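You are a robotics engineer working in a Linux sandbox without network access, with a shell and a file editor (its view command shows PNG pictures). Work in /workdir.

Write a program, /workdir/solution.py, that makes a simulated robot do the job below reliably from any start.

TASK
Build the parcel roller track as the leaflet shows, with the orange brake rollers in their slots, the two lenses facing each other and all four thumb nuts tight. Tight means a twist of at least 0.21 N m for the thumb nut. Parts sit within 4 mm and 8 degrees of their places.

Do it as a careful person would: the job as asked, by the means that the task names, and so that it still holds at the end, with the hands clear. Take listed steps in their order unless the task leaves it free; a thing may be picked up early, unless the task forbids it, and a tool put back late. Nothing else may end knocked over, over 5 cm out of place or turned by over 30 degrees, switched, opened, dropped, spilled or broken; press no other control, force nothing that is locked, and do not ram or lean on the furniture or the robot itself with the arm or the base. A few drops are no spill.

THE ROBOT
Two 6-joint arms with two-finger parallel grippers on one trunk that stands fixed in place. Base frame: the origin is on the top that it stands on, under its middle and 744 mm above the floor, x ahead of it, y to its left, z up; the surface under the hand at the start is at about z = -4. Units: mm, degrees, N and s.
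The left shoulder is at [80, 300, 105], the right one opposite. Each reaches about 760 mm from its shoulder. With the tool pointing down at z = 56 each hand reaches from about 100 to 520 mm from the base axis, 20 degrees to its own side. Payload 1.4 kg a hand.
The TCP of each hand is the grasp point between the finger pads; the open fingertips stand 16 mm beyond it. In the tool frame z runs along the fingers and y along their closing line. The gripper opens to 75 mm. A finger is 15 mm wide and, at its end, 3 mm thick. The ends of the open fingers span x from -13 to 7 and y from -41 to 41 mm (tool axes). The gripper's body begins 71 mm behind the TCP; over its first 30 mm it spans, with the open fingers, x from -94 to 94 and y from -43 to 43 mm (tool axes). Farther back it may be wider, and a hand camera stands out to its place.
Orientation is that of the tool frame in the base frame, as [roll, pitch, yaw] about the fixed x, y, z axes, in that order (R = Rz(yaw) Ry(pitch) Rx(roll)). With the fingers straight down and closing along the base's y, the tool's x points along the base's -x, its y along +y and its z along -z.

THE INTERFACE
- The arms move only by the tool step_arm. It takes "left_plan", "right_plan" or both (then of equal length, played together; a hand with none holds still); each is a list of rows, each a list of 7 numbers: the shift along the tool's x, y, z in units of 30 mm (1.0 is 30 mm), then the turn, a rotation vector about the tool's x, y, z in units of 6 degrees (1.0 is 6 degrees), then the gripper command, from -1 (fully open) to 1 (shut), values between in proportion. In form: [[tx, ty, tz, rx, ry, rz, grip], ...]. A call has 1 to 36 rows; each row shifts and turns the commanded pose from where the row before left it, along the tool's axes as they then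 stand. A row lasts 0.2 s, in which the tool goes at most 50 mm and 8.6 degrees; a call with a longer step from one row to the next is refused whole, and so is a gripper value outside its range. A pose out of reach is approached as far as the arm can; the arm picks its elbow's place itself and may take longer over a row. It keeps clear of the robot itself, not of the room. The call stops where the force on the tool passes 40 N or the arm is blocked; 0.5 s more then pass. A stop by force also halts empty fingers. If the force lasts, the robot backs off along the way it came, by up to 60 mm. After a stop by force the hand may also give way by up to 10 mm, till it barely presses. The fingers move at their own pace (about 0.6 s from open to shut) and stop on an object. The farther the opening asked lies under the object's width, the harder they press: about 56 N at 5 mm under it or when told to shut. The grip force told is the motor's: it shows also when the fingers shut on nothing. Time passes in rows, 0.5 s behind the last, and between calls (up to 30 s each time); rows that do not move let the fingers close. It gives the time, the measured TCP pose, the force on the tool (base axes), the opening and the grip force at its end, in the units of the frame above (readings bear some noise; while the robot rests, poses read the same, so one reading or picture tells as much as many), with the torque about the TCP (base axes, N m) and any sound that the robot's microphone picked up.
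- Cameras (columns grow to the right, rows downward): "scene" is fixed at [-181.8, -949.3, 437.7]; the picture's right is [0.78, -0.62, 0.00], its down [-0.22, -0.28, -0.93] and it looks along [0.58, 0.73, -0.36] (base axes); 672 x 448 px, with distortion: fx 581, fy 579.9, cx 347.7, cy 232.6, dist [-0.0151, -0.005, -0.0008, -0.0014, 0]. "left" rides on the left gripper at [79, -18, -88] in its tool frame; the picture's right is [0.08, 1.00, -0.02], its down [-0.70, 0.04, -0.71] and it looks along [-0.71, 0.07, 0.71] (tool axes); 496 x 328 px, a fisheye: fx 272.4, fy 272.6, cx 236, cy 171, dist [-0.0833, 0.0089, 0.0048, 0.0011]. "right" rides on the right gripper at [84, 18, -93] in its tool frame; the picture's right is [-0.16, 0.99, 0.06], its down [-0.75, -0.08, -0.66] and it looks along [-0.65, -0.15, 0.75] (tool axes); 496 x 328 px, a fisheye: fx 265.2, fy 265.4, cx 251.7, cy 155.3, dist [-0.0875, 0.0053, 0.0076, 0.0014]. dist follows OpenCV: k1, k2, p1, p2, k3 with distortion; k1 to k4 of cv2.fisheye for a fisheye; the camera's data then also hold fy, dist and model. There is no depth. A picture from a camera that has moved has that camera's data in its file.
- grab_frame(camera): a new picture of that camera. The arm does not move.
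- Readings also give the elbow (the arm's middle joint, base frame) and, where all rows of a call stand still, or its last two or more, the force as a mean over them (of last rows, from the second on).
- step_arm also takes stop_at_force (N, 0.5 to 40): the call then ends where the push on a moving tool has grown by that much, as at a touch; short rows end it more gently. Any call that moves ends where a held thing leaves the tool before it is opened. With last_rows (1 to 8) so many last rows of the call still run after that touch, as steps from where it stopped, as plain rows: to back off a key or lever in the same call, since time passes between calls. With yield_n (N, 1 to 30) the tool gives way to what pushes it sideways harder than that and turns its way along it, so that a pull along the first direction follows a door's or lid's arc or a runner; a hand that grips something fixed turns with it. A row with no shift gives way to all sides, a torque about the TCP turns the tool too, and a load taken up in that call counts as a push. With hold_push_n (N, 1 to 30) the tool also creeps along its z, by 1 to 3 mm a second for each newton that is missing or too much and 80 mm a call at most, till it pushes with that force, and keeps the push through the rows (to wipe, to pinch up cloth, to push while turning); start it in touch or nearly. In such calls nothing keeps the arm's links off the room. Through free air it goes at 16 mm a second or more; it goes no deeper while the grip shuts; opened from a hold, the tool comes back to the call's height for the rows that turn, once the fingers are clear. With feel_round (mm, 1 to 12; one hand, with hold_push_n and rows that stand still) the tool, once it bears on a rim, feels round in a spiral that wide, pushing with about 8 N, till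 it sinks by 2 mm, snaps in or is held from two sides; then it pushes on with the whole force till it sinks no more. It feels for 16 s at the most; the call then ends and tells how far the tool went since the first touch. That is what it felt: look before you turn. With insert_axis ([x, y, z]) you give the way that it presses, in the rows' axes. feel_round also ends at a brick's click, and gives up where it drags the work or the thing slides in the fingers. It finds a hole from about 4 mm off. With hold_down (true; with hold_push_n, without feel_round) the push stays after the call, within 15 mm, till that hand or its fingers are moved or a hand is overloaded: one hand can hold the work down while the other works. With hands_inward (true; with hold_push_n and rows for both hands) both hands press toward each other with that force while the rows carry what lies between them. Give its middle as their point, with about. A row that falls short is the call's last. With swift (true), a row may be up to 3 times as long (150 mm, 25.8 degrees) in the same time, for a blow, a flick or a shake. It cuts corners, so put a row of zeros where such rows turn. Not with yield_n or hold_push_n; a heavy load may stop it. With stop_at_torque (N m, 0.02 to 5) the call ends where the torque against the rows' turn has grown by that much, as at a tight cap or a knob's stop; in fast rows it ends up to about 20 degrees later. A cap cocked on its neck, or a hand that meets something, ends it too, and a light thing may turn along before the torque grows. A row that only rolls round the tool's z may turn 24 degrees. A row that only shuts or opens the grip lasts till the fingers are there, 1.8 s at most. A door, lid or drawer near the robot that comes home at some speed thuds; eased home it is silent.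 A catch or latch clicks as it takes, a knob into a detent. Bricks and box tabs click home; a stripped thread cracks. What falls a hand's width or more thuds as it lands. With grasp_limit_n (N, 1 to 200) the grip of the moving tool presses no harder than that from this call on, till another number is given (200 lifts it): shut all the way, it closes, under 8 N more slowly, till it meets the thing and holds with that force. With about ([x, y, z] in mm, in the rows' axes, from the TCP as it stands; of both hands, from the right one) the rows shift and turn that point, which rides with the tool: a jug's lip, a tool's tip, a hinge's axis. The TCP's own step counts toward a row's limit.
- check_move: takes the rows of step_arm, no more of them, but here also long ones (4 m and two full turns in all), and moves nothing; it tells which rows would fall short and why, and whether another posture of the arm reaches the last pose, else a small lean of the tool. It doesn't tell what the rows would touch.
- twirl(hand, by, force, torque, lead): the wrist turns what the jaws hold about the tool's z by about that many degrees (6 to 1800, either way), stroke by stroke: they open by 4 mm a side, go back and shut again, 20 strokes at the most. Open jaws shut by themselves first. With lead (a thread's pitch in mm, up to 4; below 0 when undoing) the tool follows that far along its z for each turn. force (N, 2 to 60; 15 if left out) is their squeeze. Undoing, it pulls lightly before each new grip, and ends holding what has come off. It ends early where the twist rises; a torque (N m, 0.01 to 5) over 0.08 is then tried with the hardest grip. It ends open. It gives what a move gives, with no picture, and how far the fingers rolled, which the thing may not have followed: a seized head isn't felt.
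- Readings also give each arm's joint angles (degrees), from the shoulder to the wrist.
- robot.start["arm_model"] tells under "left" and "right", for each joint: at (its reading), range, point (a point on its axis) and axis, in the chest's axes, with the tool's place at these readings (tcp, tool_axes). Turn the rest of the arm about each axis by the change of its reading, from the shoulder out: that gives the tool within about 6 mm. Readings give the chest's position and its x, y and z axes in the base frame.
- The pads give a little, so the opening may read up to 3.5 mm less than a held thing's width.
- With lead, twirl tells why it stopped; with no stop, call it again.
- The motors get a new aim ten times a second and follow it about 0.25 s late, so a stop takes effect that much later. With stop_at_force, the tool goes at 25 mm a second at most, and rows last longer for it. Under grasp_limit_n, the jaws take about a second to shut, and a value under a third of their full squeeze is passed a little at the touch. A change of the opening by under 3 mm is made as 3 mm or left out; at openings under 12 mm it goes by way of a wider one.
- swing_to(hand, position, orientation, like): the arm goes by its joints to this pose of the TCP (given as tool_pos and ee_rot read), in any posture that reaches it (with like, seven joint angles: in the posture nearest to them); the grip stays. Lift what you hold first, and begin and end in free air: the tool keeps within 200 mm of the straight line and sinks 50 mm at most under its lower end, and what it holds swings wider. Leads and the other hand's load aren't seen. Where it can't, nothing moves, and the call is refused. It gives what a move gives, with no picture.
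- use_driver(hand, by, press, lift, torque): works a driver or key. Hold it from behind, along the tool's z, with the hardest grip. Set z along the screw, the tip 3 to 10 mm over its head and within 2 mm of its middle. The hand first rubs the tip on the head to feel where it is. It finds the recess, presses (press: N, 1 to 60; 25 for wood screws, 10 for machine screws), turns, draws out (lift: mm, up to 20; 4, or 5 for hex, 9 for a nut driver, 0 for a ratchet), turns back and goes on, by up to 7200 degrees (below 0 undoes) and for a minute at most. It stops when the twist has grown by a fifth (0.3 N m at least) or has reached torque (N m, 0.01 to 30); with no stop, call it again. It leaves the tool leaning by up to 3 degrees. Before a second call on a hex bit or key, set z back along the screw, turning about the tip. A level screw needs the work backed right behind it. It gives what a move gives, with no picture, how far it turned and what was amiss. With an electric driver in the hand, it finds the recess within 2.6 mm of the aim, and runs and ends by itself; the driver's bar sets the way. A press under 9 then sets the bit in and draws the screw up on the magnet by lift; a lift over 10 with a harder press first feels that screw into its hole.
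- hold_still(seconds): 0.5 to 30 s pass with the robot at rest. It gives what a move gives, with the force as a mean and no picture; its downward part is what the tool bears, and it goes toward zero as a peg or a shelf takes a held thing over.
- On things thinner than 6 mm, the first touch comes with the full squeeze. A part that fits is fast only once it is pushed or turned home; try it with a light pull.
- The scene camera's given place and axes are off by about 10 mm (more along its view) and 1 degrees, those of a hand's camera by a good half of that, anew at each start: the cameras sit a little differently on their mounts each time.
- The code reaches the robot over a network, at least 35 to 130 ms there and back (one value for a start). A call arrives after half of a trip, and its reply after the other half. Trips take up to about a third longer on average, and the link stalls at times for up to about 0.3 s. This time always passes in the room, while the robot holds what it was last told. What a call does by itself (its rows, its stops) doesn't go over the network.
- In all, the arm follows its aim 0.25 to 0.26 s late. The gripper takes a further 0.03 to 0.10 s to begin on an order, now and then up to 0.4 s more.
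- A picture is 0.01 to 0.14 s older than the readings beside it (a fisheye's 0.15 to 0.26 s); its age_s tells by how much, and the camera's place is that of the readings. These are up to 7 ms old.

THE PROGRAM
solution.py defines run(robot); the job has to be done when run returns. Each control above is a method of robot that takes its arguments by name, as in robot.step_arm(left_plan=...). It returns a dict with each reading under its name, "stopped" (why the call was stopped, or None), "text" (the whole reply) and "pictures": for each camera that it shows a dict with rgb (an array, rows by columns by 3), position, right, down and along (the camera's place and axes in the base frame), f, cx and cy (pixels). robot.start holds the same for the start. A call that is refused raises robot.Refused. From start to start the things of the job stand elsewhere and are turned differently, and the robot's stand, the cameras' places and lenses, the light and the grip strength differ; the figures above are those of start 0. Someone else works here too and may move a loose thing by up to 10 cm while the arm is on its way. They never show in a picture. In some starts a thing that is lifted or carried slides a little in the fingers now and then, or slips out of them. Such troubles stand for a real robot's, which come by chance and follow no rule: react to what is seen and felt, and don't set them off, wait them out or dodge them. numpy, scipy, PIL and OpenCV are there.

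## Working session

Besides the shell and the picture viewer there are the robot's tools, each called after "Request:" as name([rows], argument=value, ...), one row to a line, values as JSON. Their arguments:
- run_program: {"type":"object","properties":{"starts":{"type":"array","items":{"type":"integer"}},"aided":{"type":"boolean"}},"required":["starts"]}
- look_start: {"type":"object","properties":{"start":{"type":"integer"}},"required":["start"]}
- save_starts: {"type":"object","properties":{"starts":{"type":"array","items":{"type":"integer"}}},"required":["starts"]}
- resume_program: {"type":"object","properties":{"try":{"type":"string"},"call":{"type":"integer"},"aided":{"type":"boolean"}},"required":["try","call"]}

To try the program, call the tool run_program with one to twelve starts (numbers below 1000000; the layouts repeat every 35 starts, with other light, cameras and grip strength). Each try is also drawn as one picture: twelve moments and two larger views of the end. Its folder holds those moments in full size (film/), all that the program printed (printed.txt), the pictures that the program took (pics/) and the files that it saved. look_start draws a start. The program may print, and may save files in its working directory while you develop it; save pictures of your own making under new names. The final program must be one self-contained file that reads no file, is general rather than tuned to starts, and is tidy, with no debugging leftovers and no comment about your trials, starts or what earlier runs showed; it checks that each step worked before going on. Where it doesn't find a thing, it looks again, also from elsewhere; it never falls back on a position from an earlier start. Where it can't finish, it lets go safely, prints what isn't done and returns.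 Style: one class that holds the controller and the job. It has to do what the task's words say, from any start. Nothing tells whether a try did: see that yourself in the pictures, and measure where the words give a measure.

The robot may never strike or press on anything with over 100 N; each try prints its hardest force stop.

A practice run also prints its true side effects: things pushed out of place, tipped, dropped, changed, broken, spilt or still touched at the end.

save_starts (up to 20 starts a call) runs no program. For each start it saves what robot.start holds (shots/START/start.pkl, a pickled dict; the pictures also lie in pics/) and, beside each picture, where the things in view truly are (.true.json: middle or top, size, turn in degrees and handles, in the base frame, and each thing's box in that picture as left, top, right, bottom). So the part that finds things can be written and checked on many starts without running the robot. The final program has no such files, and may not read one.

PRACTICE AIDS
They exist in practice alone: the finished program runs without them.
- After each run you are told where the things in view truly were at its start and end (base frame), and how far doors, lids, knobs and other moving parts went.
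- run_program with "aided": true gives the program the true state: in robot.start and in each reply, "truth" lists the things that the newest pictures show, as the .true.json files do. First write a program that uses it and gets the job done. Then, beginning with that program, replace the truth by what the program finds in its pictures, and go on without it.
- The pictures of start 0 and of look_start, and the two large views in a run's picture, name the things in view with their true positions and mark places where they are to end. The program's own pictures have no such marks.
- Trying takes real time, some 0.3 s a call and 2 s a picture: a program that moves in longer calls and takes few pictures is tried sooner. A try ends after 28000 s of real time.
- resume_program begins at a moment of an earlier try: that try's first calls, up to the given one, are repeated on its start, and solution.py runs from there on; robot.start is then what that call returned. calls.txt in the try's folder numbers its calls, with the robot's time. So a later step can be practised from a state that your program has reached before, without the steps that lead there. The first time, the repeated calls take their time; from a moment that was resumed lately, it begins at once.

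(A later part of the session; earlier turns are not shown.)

```bash
cd /workdir; awk '$1>=549 && $1<=552 || $1>=694 && $1<=760' runs/054_start737/say.txt | cut -c1-140 | head -22;  awk '$1>=886 && $1<=930' runs/054_start737/say.txt | cut -c1-140 | head -16; python3 exp/ov.py 054_start737 2 1.6 543 552 725 735
```

```text
549 set [ 0.   0.4 40.4 -0.5  0.5 41. ] sd 1.3 sh [0.89 0.61] [-0.9  0.3 -0.7 -0.4  2.2  0.3] [-0.1 -0.2  0.1] [0.0, 0.0, -2.0]
550 in [-0.3  3.3 39.5 -0.9  3.5 32.4] sd 1.4 sh [0.89 0.61] [-0.9  0.3 -0.7 -0.4  2.2  0.3] [-0.1 -0.2  0.1] [-0.7, 0.2, -1.4]
552 sunk29 [-1.2  8.5 40.4 -0.6  8.6 31.7] sd 1.2 sh [0.92 0.61] [-0.8  0.2 -0.4 -0.6  2.4  0.4] [-0.1 -0.2  0.1] [1.2, -2.9, 2.0]
694 find [('bar', 0.63)]
694 == bar left 5.67 [ 0.41  0.   -0.91] [-4.07  0.   22.52] [457.81 186.26] to [  0. -69.] True t 1231.5
703 at grip 0.89 [-0.3  -0.12 -1.01 -2.63  0.35 -0.69]
704 width 18.1 18.53
706 held 0.98 [ 0.07  0.5  -0.66  0.41 -0.19 -0.42]
709 hover [ 0.6 -0.9 66.7 -0.2 -0.8 69.3] sd 1.2 sh [0.93 0.64] [ 0.2  0.5 -0.5  0.5 -0.4 -0.4] [ 0.  -0.2 -0. ] [0.6, -1.8, -1.0]
711 near [ 0.2  0.9 44.3  0.3  0.9 43.3] sd 1.2 sh [0.99 0.64] [ 0.2  0.5 -0.5  0.5 -0.3 -0.4] [ 0.  -0.2 -0. ] [0.1, 0.9, -2.5]
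714 watch2 [ 0.5  1.3 45.1  0.8  1.2 45. ] sd 0.8 sh [0.63 0.46] [-0.3  0.6  0.6  0.5 -0.5 -0.4] [ 0.  -0.8  0.1] [-0.6, 0.5, -3.2]
720 set [-0.  -0.2 42.9 -0.1 -0.2 39.4] sd 1.1 sh [0.58 0.46] [-0.3  0.7  0.8  0.5 -0.2 -0.1] [ 0.  -1.2  0.3] [-0.5, 1.0, -2.5]
721 in [ 0.1 -1.2 41.  -0.2 -1.1 36.9] sd 1.2 sh [0.58 0.46] [-0.3  0.7  0.8  0.5 -0.2 -0.1] [ 0.  -1.2  0.3] [-0.6, 1.2, -2.0]
724 sunk29 [ 1.1 -5.4 29.3  1.6 -5.4 37.5] sd 0.8 sh [0.61 0.36] [-0.2  0.8  0.8  0.3 -0.5 -0.2] [ 0.1 -1.4  0.4] [0.8, 0.2, 0.1]
727 sunk29 [ 1.2 -5.6 29.1  1.9 -5.6 37.3] sd 0.9 sh [0.6  0.42] [-0.2  0.8  0.7  0.1 -0.5 -0.1] [ 0.1 -1.6  0.4] [0.4, 0.4, -1.3]
729 near [ 0.9  1.7 43.  -0.4  1.9 42.3] sd 0.9 sh [0.97 0.59] [-0.2  0.8  0.7  0.1 -0.5 -0.1] [ 0.1 -1.6  0.4] [0.4, 0.3, -2.3]
736 set [ 0.1  0.1 40.4 -0.4  0.2 39. ] sd 1.2 sh [0.6  0.47] [-0.2  0.8  0.9 -0.  -0.5 -0.1] [ 0.1 -1.7  0.4] [0.4, 0.4, -1.0]
737 in [ 0.4 -0.9 39.   0.1 -0.8 37.4] sd 1.3 sh [0.6  0.47] [-0.2  0.8  0.9 -0.  -0.5 -0.1] [ 0.1 -1.7  0.4] [0.5, 0.3, -0.6]
740 sunk29 [ 1.7 -4.9 29.6  1.  -4.6 37.6] sd 0.7 sh [0.6  0.44] [-0.   0.8  1.  -0.1 -0.7 -0.1] [ 0.1 -1.8  0.4] [0.4, -0.5, -0.2]
743 sunk29 [ 1.6 -5.5 29.4  0.8 -5.2 37.7] sd 0.6 sh [0.6  0.41] [ 0.2  0.8  1.  -0.2 -0.7 -0. ] [ 0.1 -1.9  0.4] [-0.3, 0.8, -0.8]
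745 near [-0.4  4.2 45.1  0.7  4.1 38.2] sd 0.7 sh [0.92 0.52] [-0.   0.9  0.8 -0.2 -0.2  0.1] [ 0.1 -1.9  0.5] [-0.5, -0.3, -1.6]
748 watch2 [-0.2  4.4 44.7  1.   4.2 37.8] sd 0.5 sh [0.62 0.55] [-0.1  1.   0.5  0.  -0.1  0.2] [ 0.1 -1.8  0.5] [-0.4, 0.3, -1.0]
886 find [('bar', 0.54)]
886 == bar right 2.9 [ 0.  0. -1.] [-0.    0.   23.38] [400.47 -46.57] to [  0. -69.] True t 1510.1
896 at grip 0.87 [-0.06 -0.31 -0.04 -0.07 -0.07 -0.88]
897 width 17.9 18.53
899 held 1.0 [ 0.27  0.43 -0.37 -0.04 -1.05 -0.71]
902 hover [ 0.7 -2.6 69.4 -2.5 -2.1 67.2] sd 1.7 sh [0.99 0.56] [ 0.2  0.4 -0.3 -0.  -0.8 -0.7] [ 0.  -0.1 -0.1] [0.6, -2.4, -1.6]
904 near [ 1.5 -2.2 44.9  5.2 -2.9 43.3] sd 1.7 sh [1.   0.59] [ 0.2  0.4 -0.3 -0.  -0.7 -0.7] [ 0.  -0.1 -0.1] [0.2, -0.3, -1.5]
907 watch2 [ 1.5 -1.7 45.1  5.3 -2.4 42.5] sd 0.8 sh [0.84 0.69] [ 0.6  0.4 -0.4  0.1 -0.5 -0.7] [ 0.  -0.1 -0. ] [-0.1, -1.0, -1.1]
916 set [-0.1  0.2 43.9  0.1  0.1 39.5] sd 1.1 sh [0.81 0.71] [ 0.7  0.4 -0.5  0.1 -0.3 -0.7] [ 0.  -0.1  0. ] [1.0, 0.0, -1.2]
917 in [-0.3 -0.3 41.9 -0.1 -0.5 31. ] sd 1.2 sh [0.81 0.71] [ 0.7  0.4 -0.5  0.1 -0.3 -0.7] [ 0.  -0.1  0. ] [-1.2, -0.3, -1.8]
920 sunk29 [-0.3 -0.  30.6 -0.5  0.  30.2] sd 0.7 sh [0.85 0.69] [ 0.8  0.4 -0.4  0.4 -0.4 -0.6] [ 0.  -0.1  0. ] [-0.2, 0.1, -0.9]
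923 sunk20 [ 0.4 -0.3 20.6 -0.3 -0.2 19.6] sd 0.7 sh [0.81 0.64] [ 0.6  0.4 -0.4  0.3 -0.4 -0.6] [ 0.  -0.1  0.1] [1.0, 0.8, -0.2]
926 down [-2.2  0.4  2.3 -1.2  0.2  2.4] sd 0.6 sh [0.96 0.57] [ 0.7  0.4 -0.1  0.4 -0.4 -0.7] [ 0.  -0.1  0.1] [0.7, 0.3, 0.9]
929 after 0 0.74 [ 0.1  -2.21  0.64 -2.25  0.02 -0.08] base [ -5.05 -21.08   0.     0.     0.     1.03]
929 == nut right 2.04 [ 0.  0. -1.] [-0.    0.   20.32] [ 270.09 -592.55] to [156.  69.] True t 1583.3
```

View /workdir/tmp/a.png

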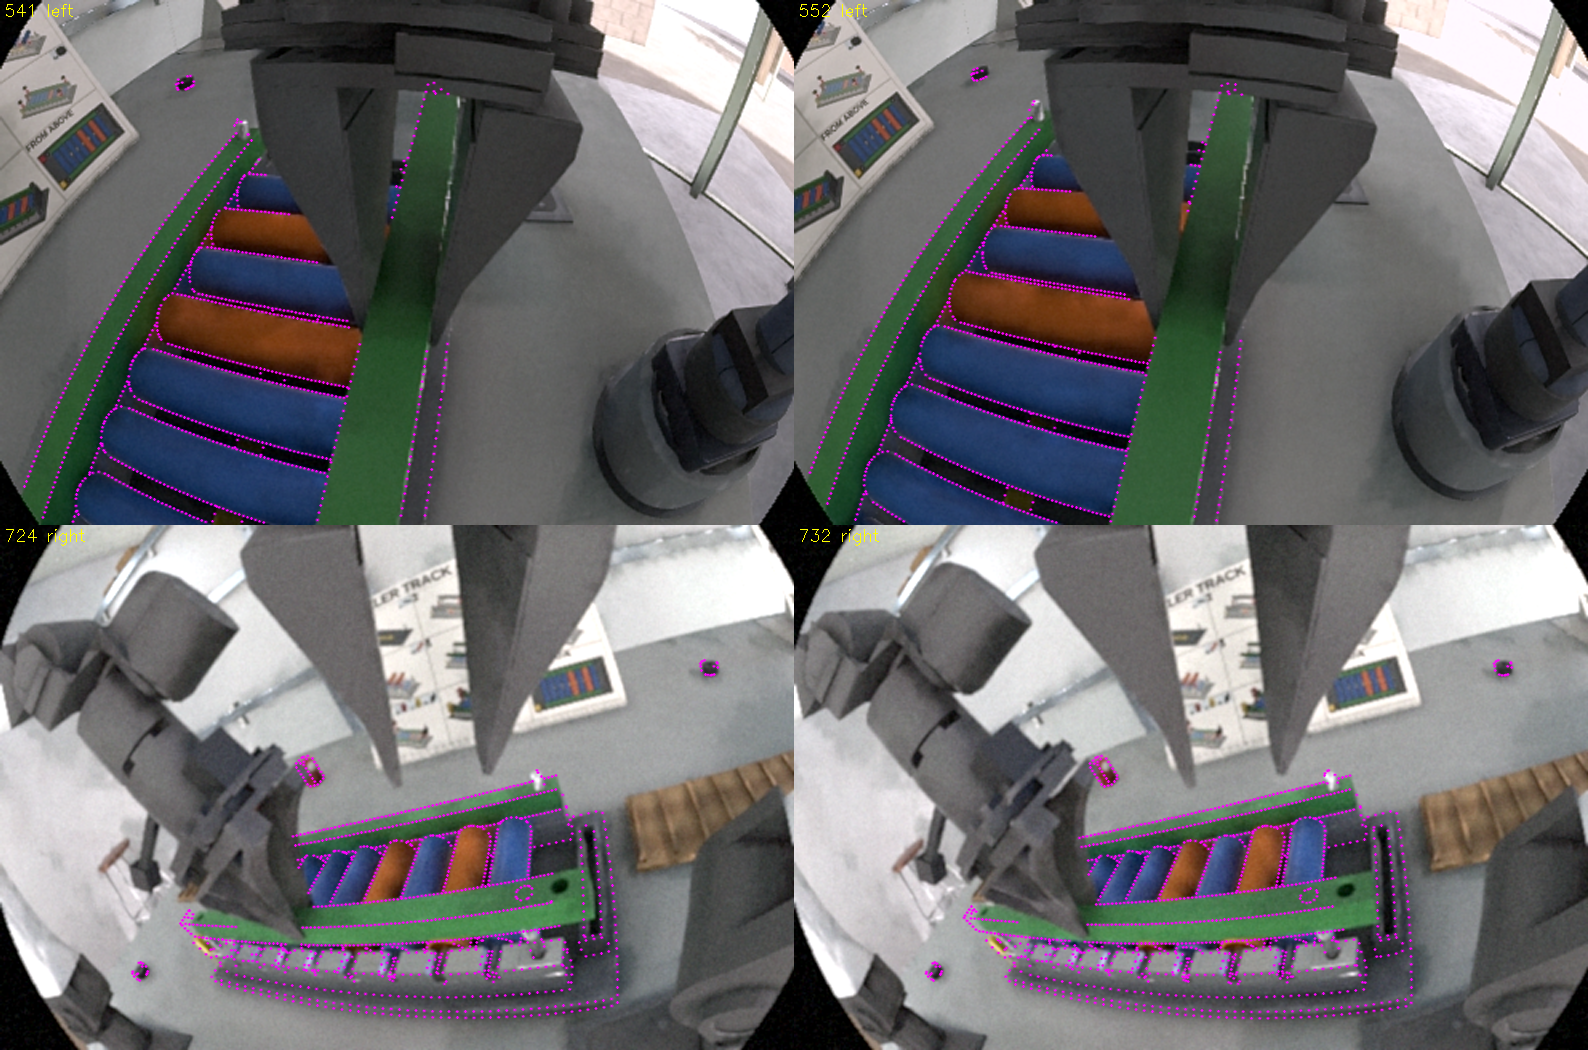

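```bash
cd /workdir; python3 exp/ov.py 054_start737 3 1.05 522-539 683-711
```

```text
(no output)
```

View /workdir/tmp/a.png

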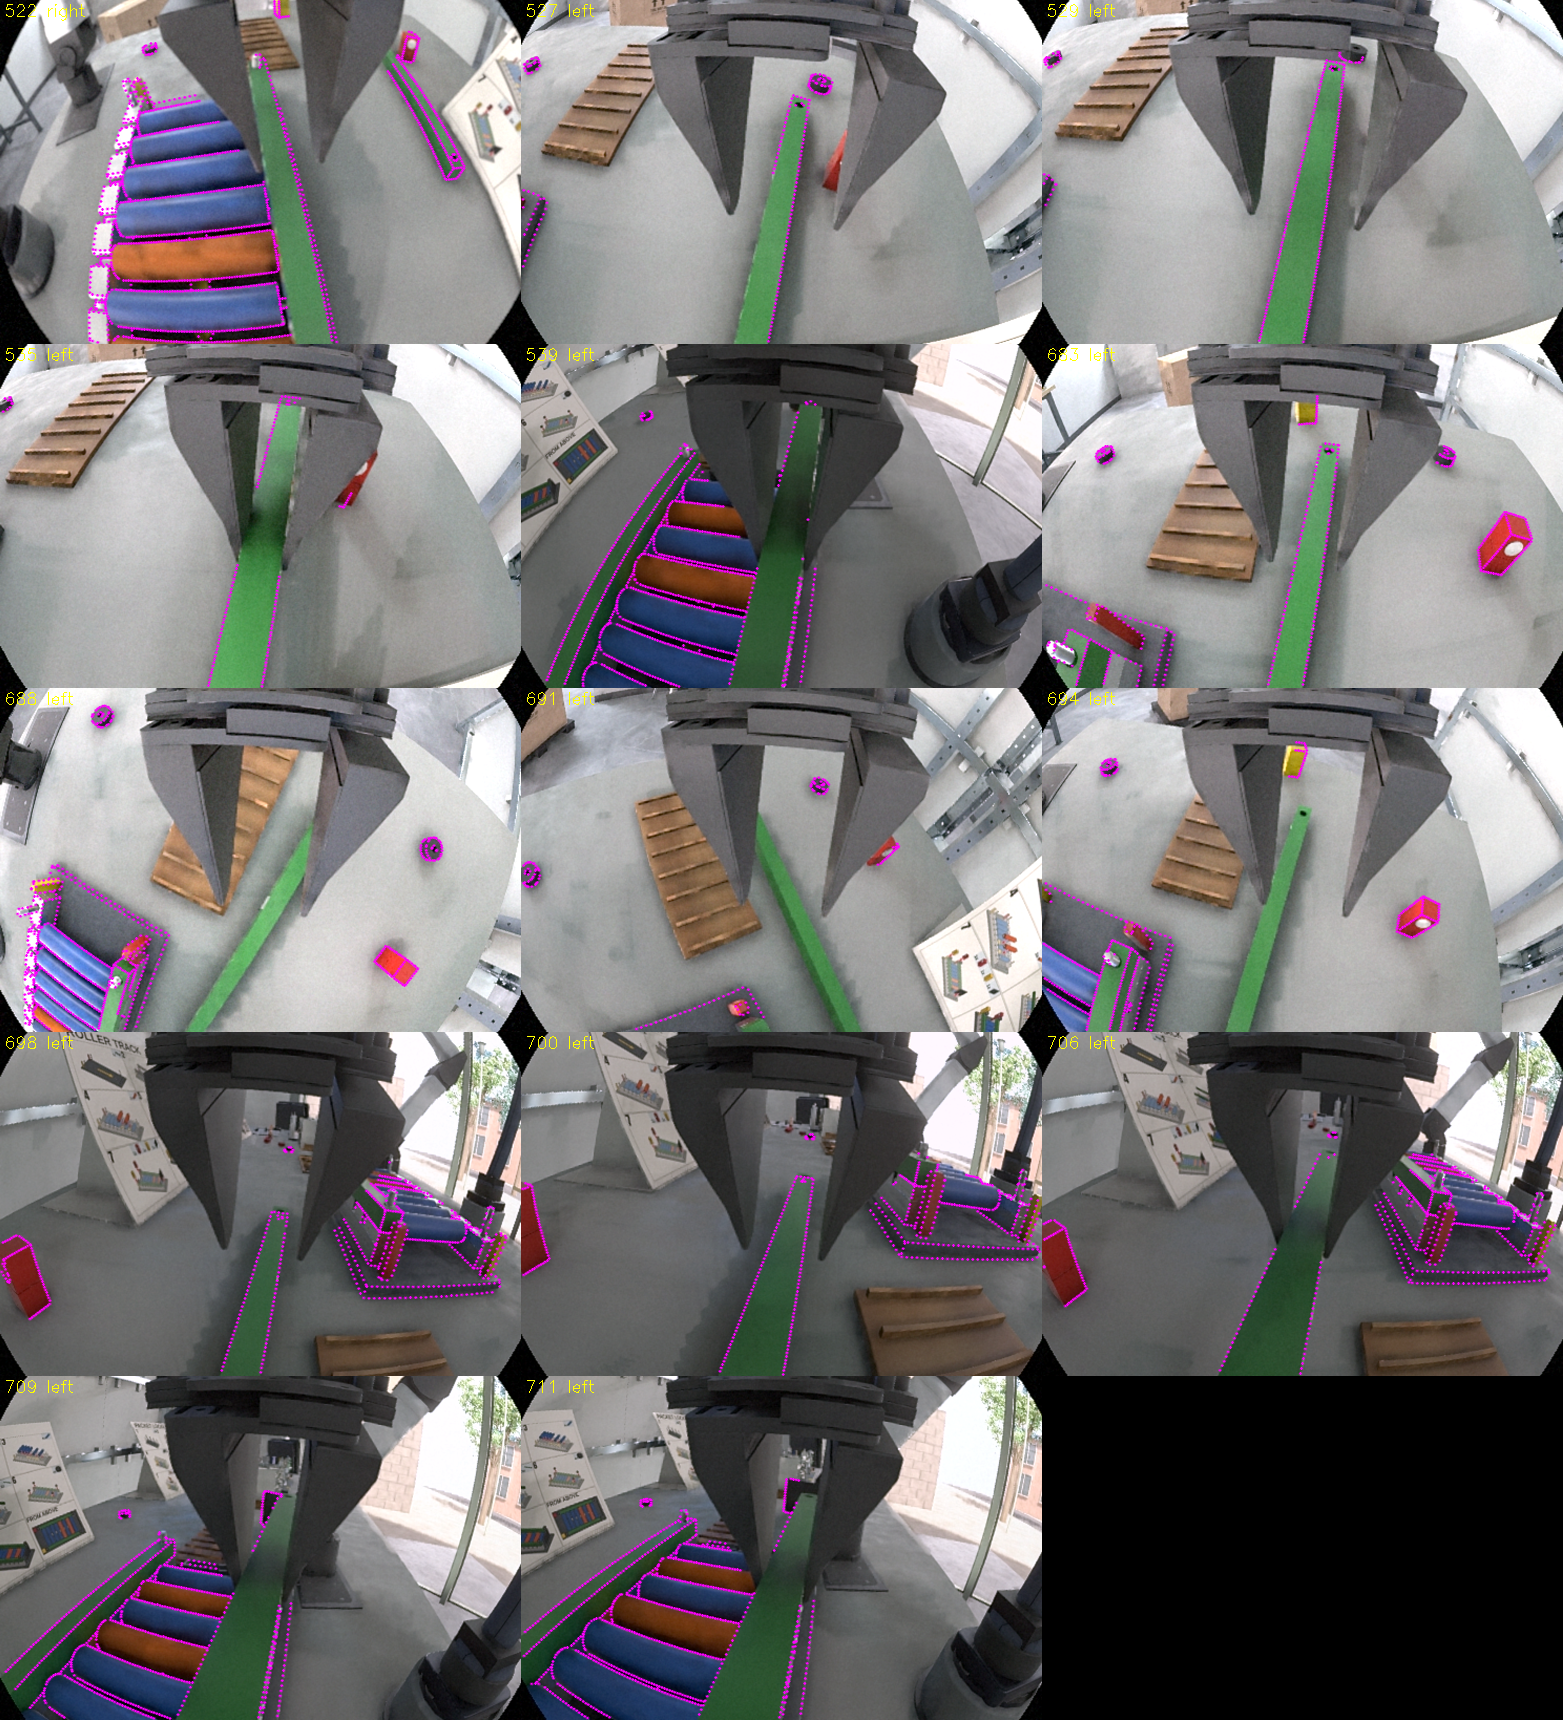

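```bash
cd /workdir; wc src/*.py; cat src/60_handle.py
```

```text
   275   2238  15867 src/00_head.py
    33    180   1888 src/05_init.py
   174   1090   9340 src/10_model.py
   309   2268  19678 src/20_vision.py
   204   1540  13310 src/30_motion.py
   350   2244  19863 src/40_survey.py
   191   1466  12188 src/50_plan.py
   471   2656  24631 src/60_handle.py
    80    389   3773 src/70_job.py
     8      9    102 src/90_run.py
  2095  14080 120640 total

    # ---- Handling

    def set_grip(self, hand, width, wait=True):
        arm = self.arm[hand]
        arm.grip = float(np.clip(1 - 2 * width / FULL_OPENING, -1, 1))
        if wait:
            self.order("step_arm", **{hand + "_plan": [[0] * 6 + [arm.grip]] * 3})

    def shut(self, hand, force=200):
        self.arm[hand].grip = 1.0
        self.order("step_arm", **{hand + "_plan": [[0] * 6 + [1.0]] * 6}, grasp_limit_n=force)

    def go(self, hand, posture):
        """Travels to a posture, with the other arm at rest."""
        self.rest(OTHER[hand])
        self.travel(hand, posture)

    def rest(self, hand):
        if np.abs(self.posture(hand) - REST[hand]).max() > 8:
            self.travel(hand, REST[hand])

    def above(self, hand, tool, most):
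        """The posture as high over a tool pose as the arm reaches, up to a given height."""
        postures = self.posture_for(hand, self.eased(hand, np.array([pose([0, 0, lift]) @ tool for lift in np.arange(most, -1, -3)])))
        postures = postures[np.isfinite(postures[:, 0])]
        if not len(postures):
            raise Trouble(f"out of the {hand} arm's reach")
        return postures[0]

    def rise(self, hand, height):
        self.glide(hand, pose([0, 0, height]) @ self.tool(hand), step=6, free=False)

    def press(self, hand, push):
        self.follow(hand, [self.posture(hand)], rest=3, free=False, push=push)

    def settle(self, hand, goal, point, weights, tolerance, tries, free=True):
        goal = self.eased(hand, goal)
        for _ in range(tries):
            if np.linalg.norm(weights * self.miss(hand, goal, point)) < tolerance:
                break
            self.steer(hand, goal, point, weights, free)

    def confirm(self, hand, part):
        """Looks whether a part that no hand holds is about where it is thought to be.

        A beam looks alike all along, so one that has moved is sought afresh from where its ends show.
        """
        before = self.where(part)
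        self.look(hand, part)
        if part.parent is self.base:
            self.follow_base(hand)
        if part.share == 0:
            self.look(hand, part)
        if part.share == 0 or part.kind in BEAMS and part.parent is None and self.moved(part, before) > 7:
            self.lose(part)

    def opening(self, hand, part, tools, width):
        """How far to open round a part: wide where there is room, since the hand sways, else halfway to the next thing."""
        narrow, wide = (self.effort(hand, part, tools, 0, spare)[0] for spare in (8, 36))
        if wide < narrow + 0.3:
            return width + 30
        return width + np.clip(4 + np.nan_to_num(self.room(hand, part, tools, width + 8)[0]), 7, 16)

    def pick(self, move):
        hand, part = move.hand, move.part
        arm, width = self.arm[hand], FITS[part.kind].width * self.size * np.sqrt(1 + self.cornerwise(move.grip))

        def aim(lift=0.0):
            return pose([0, 0, lift]) @ self.where(part) @ move.take @ move.grip

        if np.isinf(move.cost):
            self.lose(part, "can't be taken from where it lies")
        self.set_grip(hand, self.opening(hand, part, aim()[None], width), wait=False)
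        self.snags.append(aim())  # till it has worked
        self.go(hand, self.above(hand, aim(), 65))
        self.confirm(hand, part)
        for _ in range(3):
            self.glide(hand, aim(part.mesh.high[2] * self.size - move.grip[2, 3] + 22))
            self.confirm(hand, part)
            self.settle(hand, aim(self.tool(hand)[2, 3] - aim()[2, 3]), PADS, np.array([0.6, 0.6, 0.3, 0.1, 0.1, 0.3]), 1.0, tries=3)
            self.glide(hand, aim(), step=5, free=False)
            self.settle(hand, aim(), PADS, np.array([1, 1, 0.8, 0.3, 0.3, 0.6]), 1.3, tries=4)
            self.say("at grip", part.share, self.miss(hand, aim(), PADS))  # DEV
            if np.linalg.norm(self.miss(hand, aim(), PADS)[:3]) < 3.5:
                break
        else:
            self.lose(part, "can't be reached by the fingers")
        self.shut(hand)
        self.say("width", arm.width, width)  # DEV
        if part.kind in ROLLERS and arm.width > width + 0.5:  # a fingertip has caught a rib of the rack as well
            self.set_grip(hand, width + 14)
            self.settle(hand, aim(3), PADS, np.array([0.6, 0.6, 1, 0.3, 0.3, 0.3]), 1.0, tries=4)
            self.shut(hand)
            self.say("RIB", arm.width, self.miss(hand, aim(), PADS))  # DEV
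        if not -4.5 < arm.width - width < (0.5 if part.kind in ROLLERS else 4):
            self.lose(part, "isn't gripped squarely")
        self.snags.pop()
        if part.kind == "bar" and arm.width > width + 0.35:
            part.kind, part.mesh = FALLEN["bar"], self.meshes[FALLEN["bar"]]
            raise Trouble("the bar lies on its side")
        self.take_over(move)
        self.rise(hand, 50)
        self.look(hand)
        self.say("held", part.share, self.mean[part.delta])  # DEV

    def stand_up(self, beam, seats):
        """Lifts a fallen beam and passes it to the other hand, which takes it by its sides. Returns that hand's move."""
        take, kind = self.ways_off(beam), seats[0].kind
        self.pick(self.transfer(beam, None, take, take))
        giver, taker = beam.parent, OTHER[beam.parent]
        self.recast(beam, kind)
        try:
            ways = self.ways_from(giver)
            move = self.next_move([beam], [ways], seats)
            if np.isinf(move.cost):
                raise Trouble(f"the {kind} can't be passed on")
            self.say("== pass", kind, move.hand, move.cost, move.grip[:3, 2], move.grip[:3, 3], self.gaps[move.choice], ways.postures[move.choice], bool(move.seat.parent))  # DEV
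            self.go(giver, ways.postures[move.choice])
            self.receive(move)
        finally:
            if self.arm[giver].held:
                self.recast(beam, FALLEN[kind])
            idle = taker if self.arm[giver].held else giver
            self.set_grip(idle, self.arm[idle].width + 18)
            self.glide(idle, self.tool(idle) @ pose([0, 0, -70]))
        return move

    def receive(self, move):
        """Takes a beam out of the other hand."""
        hand, beam = move.hand, move.part
        width = FITS[beam.kind].width * self.size

        def aim(back):
            return self.where(beam) @ move.take @ move.grip @ pose([0, 0, -back])

        start = self.above(hand, aim(70), 0)
        self.say("meet", start, self.clearance(hand, start[None]))  # DEV
        if self.clearance(hand, start[None])[0] < 10:
            raise Trouble("the arms are in each other's way")
        self.set_grip(hand, 2 * width, wait=False)
        self.travel(hand, start)
        for back in (60, 40):
            self.glide(hand, aim(back))
            self.look(hand, beam)
            self.say("offered", beam.share, self.mean[beam.delta])  # DEV
        if not beam.share:
            raise Trouble(f"the {beam.kind} isn't seen in the other hand")
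        self.glide(hand, aim(0), step=5, free=False)
        self.look(hand, beam)
        self.settle(hand, aim(0), PADS, np.array([1, 1, 1, 0.3, 0.3, 0.3]), 1.3, tries=4)
        self.say("at grip", beam.share, self.mean[beam.delta], self.miss(hand, aim(0), PADS))  # DEV
        self.shut(hand)
        self.say("width", self.arm[hand].width, width)  # DEV
        if abs(self.arm[hand].width - width) > 3 or np.linalg.norm(self.miss(hand, aim(0), PADS)[:3]) > 5:
            raise Trouble(f"the {beam.kind} isn't gripped squarely")
        self.arm[OTHER[hand]].held = None
        self.take_over(move)

    def rake(self, nut):
        """Draws a nut that is hard to take toward a handier place, if there is one. Tells whether it did.

        The shut fingers reach out aslant over its far edge. Their stroke is too short to roll it over.
        """
        if (now := self.taking_cost(nut, self.where(nut))) < 7.5:
            return False
        hand = self.nearer(self.where(nut)[:3, 3])[0]
        x, y, _ = self.where(nut)[:3, 3] - self.arm[hand].foot
        angles = box(range(-60, 61, 4), np.r_[113:118, 119:150:3], (-98, -90, -82, 82, 90, 98))
        edge = pose(self.size * nut.mesh.high * (1, 0, 1) + (3, 0, 0))
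        tools = np.array([pose(turn=rot([0, 0, np.degrees(np.arctan2(y, x)) + yaw])) @ edge
                          @ pose(turn=rot([0, pitch, 0]) @ rot([0, 0, roll])) for yaw, pitch, roll in angles])

        def aims(lift):
            return pose(apply(self.where(nut), [0, 0, lift])) @ tools @ pose([-2.5, 0, -FINGER[0][0]])

        costs = self.effort(hand, nut, aims(0), 20, -FITS["nut"].width * self.size)
        costs += np.abs(np.abs(angles) - (0, 150, 90)) @ (0.1, 0.25, 0.4)
        while np.isfinite(costs[best := costs.argmin()]):
            stroke = pose(-20 * unit(tools[best, :3, 2] * (1, 1, 0)))
            if self.eases(nut, stroke, min(now - 3, 13)):
                break
            costs[angles[:, 0] == angles[best, 0]] = np.inf
        else:
            return False
        self.say("== rake", hand, angles[best], costs[best], self.where(nut)[:2, 3], self.reply["t"])  # DEV
        self.set_grip(hand, 0, wait=False)
        self.go(hand, self.above(hand, aims(0)[best], 45))
        self.confirm(hand, nut)
        self.glide(hand, aims(14)[best])
        self.confirm(hand, nut)
        self.settle(hand, aims(10)[best], PADS, np.array([0.6, 0.6, 0.3, 0.1, 0.1, 0.1]), 0.8, tries=4)
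        self.glide(hand, aims(-2)[best], step=3, free=False)
        self.press(hand, 2)
        self.say("on nut", self.miss(hand, aims(0)[best], PADS))  # DEV
        self.glide(hand, stroke @ self.tool(hand), step=3, free=False, push=1.5)
        self.say("raked", self.miss(hand, stroke @ aims(0)[best], PADS))  # DEV
        self.rise(hand, 45)
        before = self.where(nut)
        self.attach(nut, None, pose([0, 0, -self.bench]) @ stroke @ before, self.lying("nut", 2))
        if not self.rematch(self.snap(hand), nut, (0, 6, 12, 20)) or self.moved(nut, before) < 5:
            self.lose(nut, "didn't follow the fingers")
        return True

    def take_over(self, move):
        """Lets a part ride on the hand that has shut on it, centred and squared by the pads."""
        part, meant = move.part, move.grip[:3, :3].T
        found = inverse(self.tool(move.hand)) @ self.where(part) @ self.variants(part.kind)[0]
        turns = rotvec(found[:, :3, :3] @ meant.T)
        off = turns[np.linalg.norm(turns, axis=1).argmin()]
        centre, turn = self.size * np.array([0, 0, FITS[part.kind].height]), rot([0, off[1], 0]) @ meant
        self.attach(part, move.hand, pose(apply(found[0], centre) * (1, 0, 1) - turn @ centre, turn), np.zeros(6))
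        self.allow_slip(part, [1, 0.6, 1, 0.7 + 0.2 * abs(off[0]), 1.5, 0.5 + 0.2 * abs(off[2])])
        self.arm[move.hand].held = part
        self.loosen(self.arm[move.hand].bias, [0.6, 0.2, 0.6, 0.5, 0.4, 0.1], keep=0.0)

    def hold(self, move):
        return inverse(self.tool(move.hand)) @ self.where(move.part)

    def aim(self, move, lift):
        """The tool's pose that has the held part so high over its seat."""
        over = pose([0, 0, lift]) @ self.seat_pose(move.seat) @ move.aside @ move.put
        return self.eased(move.hand, over @ inverse(self.hold(move)))

    def ends(self, part):
        return np.outer([-0.92, 0.92], [part.mesh.high[0] * self.size, 0, 0])

    def offsets(self, move):
        """How far both ends of a part are from where they belong."""
        ends = self.ends(move.part)
        return apply(self.where(move.part), ends) - apply(self.seat_pose(move.seat) @ move.put, ends)

    def pin(self, move):
        """Notes that both ends of the held part are guided by the studs."""
        (frame, slopes), (_, below) = self.frame(move.part), self.frame(self.base)
        rows = [adjoint(pose(-end))[:2] @ (slopes - below) for end in apply(frame, self.ends(move.part))]
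        self.observe(np.vstack(rows), -self.offsets(move)[:, :2].ravel(), np.full(4, 0.5))

    def watch(self, move):
        """Brings the free hand to where it sees the held part's nearer end and its seat from the side. Tells whether it could."""
        hand, sight = OTHER[move.hand], self.where(self.arm[move.hand].camera)[:3, 2]
        end = max(apply(self.where(move.part), self.ends(move.part)), key=lambda point: SIDE[hand] * point[1])
        across = np.degrees(np.arctan2(sight[1], sight[0])) + self.random.normal([90, -90], 15)
        return any(self.view([hand], end, distance, 35, across) for distance in (190, 270))

    def line_up(self, move, lift, tolerance, tries, free=True):
        """Steers the held part to a height over its seat, minding most what the seat leaves least room for."""
        lever = np.radians(move.part.mesh.high[0])
        weights = np.array([1, 1, 0.3, *[max(0.3 * lever, 0.4)] * 2, 0.05 if move.part.kind == "nut" else max(lever, 0.3)])
        self.settle(move.hand, self.aim(move, lift), self.hold(move)[:3, 3], weights, tolerance, tries, free)

    def sunk(self, move, lift):
        """Whether both ends of the held part have come down to about a height, at once or after another nudge."""
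        for nudges in (0, 1):
            self.line_up(move, lift, 0, nudges, free=False)
            for hand in move.watchers:
                self.look(hand)
            self.show(f"sunk{lift:.0f}", move)  # DEV
            if self.offsets(move)[:, 2].max() < lift + 4:
                return True
        return False

    def guess_seat(self, move):
        """Where beside its estimate the seat most likely is, given the places where the part has come down without going in."""
        draws = self.random.normal(size=(200, 3))
        asides = np.array([pose([x, y, 0], rot([0, 0, turn / 5])) for x, y, turn in draws])
        gaps = apply(asides @ move.put, self.ends(move.part))[:, None] - move.misses
        odds = (1 - 0.8 * np.exp(-0.7 * np.square(gaps[..., :2]).sum(3).max(2))).prod(1) * np.exp(-0.3 * np.square(draws).sum(1))
        return asides[odds.argmax()]

    def engage(self, move, attempt):
        """Lines the held part up over its seat and lowers it till the seat guides it. Tells whether it went in."""
        hand, part = move.hand, move.part
        entry, bottom = FITS[part.kind].entry * self.size, NUT.start * self.size * (part.kind == "nut")
        move.aside = self.guess_seat(move) if move.misses else np.eye(4)
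        self.glide(hand, self.aim(move, entry + 9), step=5, free=not attempt)
        self.look(hand)
        self.follow_base(hand)
        self.show("near", move)  # DEV
        if part.kind in (*BEAMS, "stop") and not attempt or attempt % 3 == 2:
            move.watchers = [hand, OTHER[hand]][:1 + self.watch(move)]
            self.show(f"watch{len(move.watchers)}", move)  # DEV
        self.line_up(move, entry + 4, 1.2, 3)
        for watcher in move.watchers:
            self.look(watcher)
        self.line_up(move, entry + 4, 0.8, 6)
        self.show("set", move)  # DEV
        self.line_up(move, entry - 3, 0, 1, free=False)
        self.show("in", move)  # DEV
        for depth in (7, 16)[:1 + (part.kind in BEAMS)]:
            self.glide(hand, self.aim(move, max(entry - depth, bottom)), step=3, free=False)
            if not self.sunk(move, max(entry - depth, bottom)):
                move.misses.append(apply(inverse(self.seat_pose(move.seat)) @ self.where(part), self.ends(part)))
                return False
        return True

    def bottom_out(self, move):
        """Lowers the part that its seat guides and presses it home. Tells whether it went all the way down.

        A bar is kept outward within its play on the studs, to pass the ends of the rollers' barrels.
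        """
        hand, bottom = move.hand, NUT.start * self.size * (move.part.kind == "nut")
        if move.part.kind in BEAMS:
            self.pin(move)
        move.aside = pose([0, 2.5 * np.sign(move.seat.local[1, 3]) * (move.part.kind == "bar"), 0])
        for push, tolerance in ((4, 2.5), (8, 3), (14, 4.9 * self.size if bottom else 4)):
            self.glide(hand, self.aim(move, bottom - 2), step=5, free=False)
            self.press(hand, push)
            self.look(hand)
            self.show("down", move)  # DEV
            heights = self.offsets(move)[:, 2] - bottom
            if heights.mean() < tolerance and heights.max() < tolerance + 2:
                return True
        return False

    def centre(self, move):
        """Slides a roller in its slots till its barrel leaves room for both bars. While it sticks, the aim runs farther ahead."""
        for tries in range(5):
            shift = (inverse(self.seat_pose(move.seat)) @ self.where(move.part))[0, 3]
            self.say("axial", shift)  # DEV
            if abs(shift) < 1.1:
                break
            move.aside = pose([-shift * (tries > 0), 0, 0]) @ move.aside
            self.line_up(move, 1, 0, 1, free=False)
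            self.look(move.hand)

    def let_go(self, move):
        hand, part = move.hand, move.part
        width = max(FITS[part.kind].width * self.size, self.arm[hand].width)
        gap = np.nan_to_num(self.room(hand, part, self.tool(hand)[None], width)[0])
        self.arm[hand].held = None
        self.set_grip(hand, width + np.clip(gap + 1, 4, 12))
        height = NUT.start * (part.kind == "nut" and move.seat.parent is not None)
        self.attach(part, move.seat.parent, pose([0, 0, height]) @ move.seat.local, np.zeros(6))
        self.doubt(part, 1.5)
        self.rise(hand, 55)
        self.confirm(hand, part)

    def set_down(self, move):
        """Leaves the held part on the bench."""
        self.go(move.hand, self.above(move.hand, self.aim(move, 0), 45))
        self.look(move.hand)
        self.glide(move.hand, self.aim(move, 8), step=6)
        self.glide(move.hand, self.aim(move, -2), step=3, free=False)
        self.press(move.hand, 4)
        self.let_go(move)

    def place(self, move):
        """Puts the held part into its seat. What sits on the studs isn't lifted again, since it would jam."""
        hand, part, seat = move.hand, move.part, move.seat
        self.go(hand, self.above(hand, self.aim(move, FITS[part.kind].entry * self.size), 30))
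        self.look(hand)
        self.follow_base(hand)
        self.show("hover", move)  # DEV
        for attempt in range(9):
            placed = self.engage(move, attempt) and (self.bottom_out(move) or part.kind in BEAMS)
            self.doubt(self.base, 0.4)
            if placed:
                break
        else:
            self.snags.append(self.aim(move, 0))
            raise Trouble(f"the {part.kind} doesn't go in")
        if part.kind in ROLLERS:
            self.centre(move)
        self.let_go(move)
        self.say("after", attempt, part.share, self.mean[part.delta], "base", self.mean[self.base.delta])  # DEV
        seat.part = part
        if part.kind != "nut":
            self.inspect(seat)
            seat.done = True

    def inspect(self, seat):
        """Makes sure that a part sits in its seat, looking from more sides while that is in doubt. If not, it counts as loose.

        How deep an upright part has gone shows only from the side.
        """
        part, ends = seat.part, self.ends(seat.part)
        heading = yaw_of(self.where(part)) + np.array([0, 180])

        def seated():
            return (np.abs(apply(inverse(self.seat_pose(seat)) @ self.where(part), ends) - ends) < (4.5, 3.3, 3.3)).all()

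        if part.kind not in UPRIGHTS and seated():
            return
        for bearing in (55, -55, 90, 25):
            middle = apply(self.where(part), [0, 0, part.mesh.high[2] / 2])
            self.view(self.nearer(middle), middle, 200, 35, heading + bearing, part)
            self.say("inspect", part.share, self.mean[part.delta])  # DEV
            if part.share != 0 and seated():
                return
        self.attach(part, None, pose([0, 0, -self.bench]) @ self.where(part), np.ones(6))
        seat.part, seat.done = None, False
        raise Trouble(f"the {part.kind} doesn't sit right")

    # ---- Screwing

    def plan_strokes(self, seat):
        """The hand, the grip and the run of clockwise angles that turn a nut farthest in one go.

        In a narrow place it makes do with less room and shorter strokes.
        """
        (grips, awkward), yaws = self.grips("nut"), np.arange(0, -360, -5)
        tools = self.seat_pose(seat) @ np.array([pose(turn=rot([0, 0, yaw])) for yaw in yaws]) @ grips[:, None]
        for limit, least in ((7, 12), (11, 9), (20, 5)):
            options = []
            for hand, number in product(HANDS, np.flatnonzero(awkward < 1)):
                blocked = np.flatnonzero(np.tile(self.effort(hand, seat.part, tools[number], 12, NUT.spare) > limit, 2))
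                first, count = blocked[np.diff(blocked).argmax()] + 1, np.diff(blocked).max() - 1
                options.append((count * (1 - awkward[number] / 8), hand, grips[number], first, count))
            _, hand, grip, first, count = max(options, key=lambda option: option[0])
            if count >= least:
                return hand, grip, -5.0 * np.arange(first, first + count)
        raise Trouble("no hand can turn the nut")

    def wrench(self, hand, postures):
        """Turns on in small steps with a hard grip, unless the nut still runs freely. Tells whether it is tight."""
        self.shut(hand)
        shift, twist = self.arm[hand].joints - self.posture(hand), 0.0
        for step, posture in enumerate(postures[1:] - postures[0] + self.posture(hand)):
            self.send(hand, posture[None] + shift + 0.8 * FRICTION * np.clip((posture - self.posture(hand)) / 0.2, -1, 1))
            twist = max(twist, abs(self.reply[hand + "_torque"][2]))
            self.say("wrench", self.reply[hand + "_torque"], self.reply[hand + "_ft_force"], posture - self.posture(hand))  # DEV
            if twist > NUT.tight or step > 3 and twist < NUT.snug:
                break
        return twist > NUT.tight

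    def tighten(self, seat):
        """Runs a nut down its stud in strokes, with a grip so light that it slips before the thread is harmed."""
        nut, (hand, grip, run) = seat.part, self.plan_strokes(seat)
        opening, turned, snug = FITS["nut"].width * self.size + NUT.spare, 0.0, False
        self.say("== strokes", hand, grip[:3, 2], run[[0, -1]])  # DEV

        def height():
            return self.where(nut)[2, 3] - self.seat_pose(seat)[2, 3]

        def tools(yaws):
            lift = np.clip(height(), 0, NUT.start * self.size + 3) + 2
            return self.seat_pose(seat) @ np.array([pose([0, 0, lift], rot([0, 0, yaw])) for yaw in yaws]) @ grip

        def path(yaws):
            postures = self.posture_for(hand, self.eased(hand, tools(yaws)))
            return postures[np.isfinite(postures[:, 0])]

        self.set_grip(hand, opening, wait=False)
        self.go(hand, self.above(hand, tools(run)[0], 40))
        self.confirm(hand, nut)
        self.glide(hand, tools(run)[0], step=5)
        while not seat.done and turned < 2 * 360 * NUT.start / NUT.pitch:
            self.settle(hand, tools(run)[0], PADS, np.array([1, 1, 0.7, 0.2, 0.2, 0.05]), 1.2, tries=3)
            if snug or height() < 1.5:
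                seat.done = self.wrench(hand, path(np.arange(run[0], run[-1], -2.5)[:30]))
            if not seat.done:
                self.shut(hand, NUT.squeeze)
                first = np.linalg.norm(tools(run)[:, :3, 0] - self.tool(hand)[:3, 0], axis=1).argmin()
                stroke = np.linspace(run[first], run[-1], int((run[first] - run[-1]) / 7.5) + 2)
                snug = not self.follow(hand, path(stroke[1:]), rest=0, free=False, push=2, stop_at_torque=NUT.snug)
                turned += run[0] - run[-1]
                self.say("stroke", snug, turned, self.miss(hand, tools(run)[-1], PADS), self.arm[hand].width)  # DEV
            self.follow(hand, [self.posture(hand)], rest=0, free=False)
            self.set_grip(hand, opening)
            if not seat.done:
                last = np.linalg.norm(tools(run)[:, :3, 0] - self.tool(hand)[:3, 0], axis=1).argmin()
                self.follow(hand, path(np.linspace(run[last], run[0], int((run[0] - run[last]) / 7.5) + 2)), free=False)
                self.anchor(hand, self.arm[hand].aim)
            self.loosen(nut.delta, [0, 0, 0.7, 0, 0, 0])
            self.doubt(self.base, 0.2)
            self.confirm(hand, nut)
            self.say("  nut", nut.share, height(), self.mean[self.base.delta])  # DEV
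        self.rise(hand, 45)
        if not seat.done:
            raise Trouble("a nut doesn't get tight")
```

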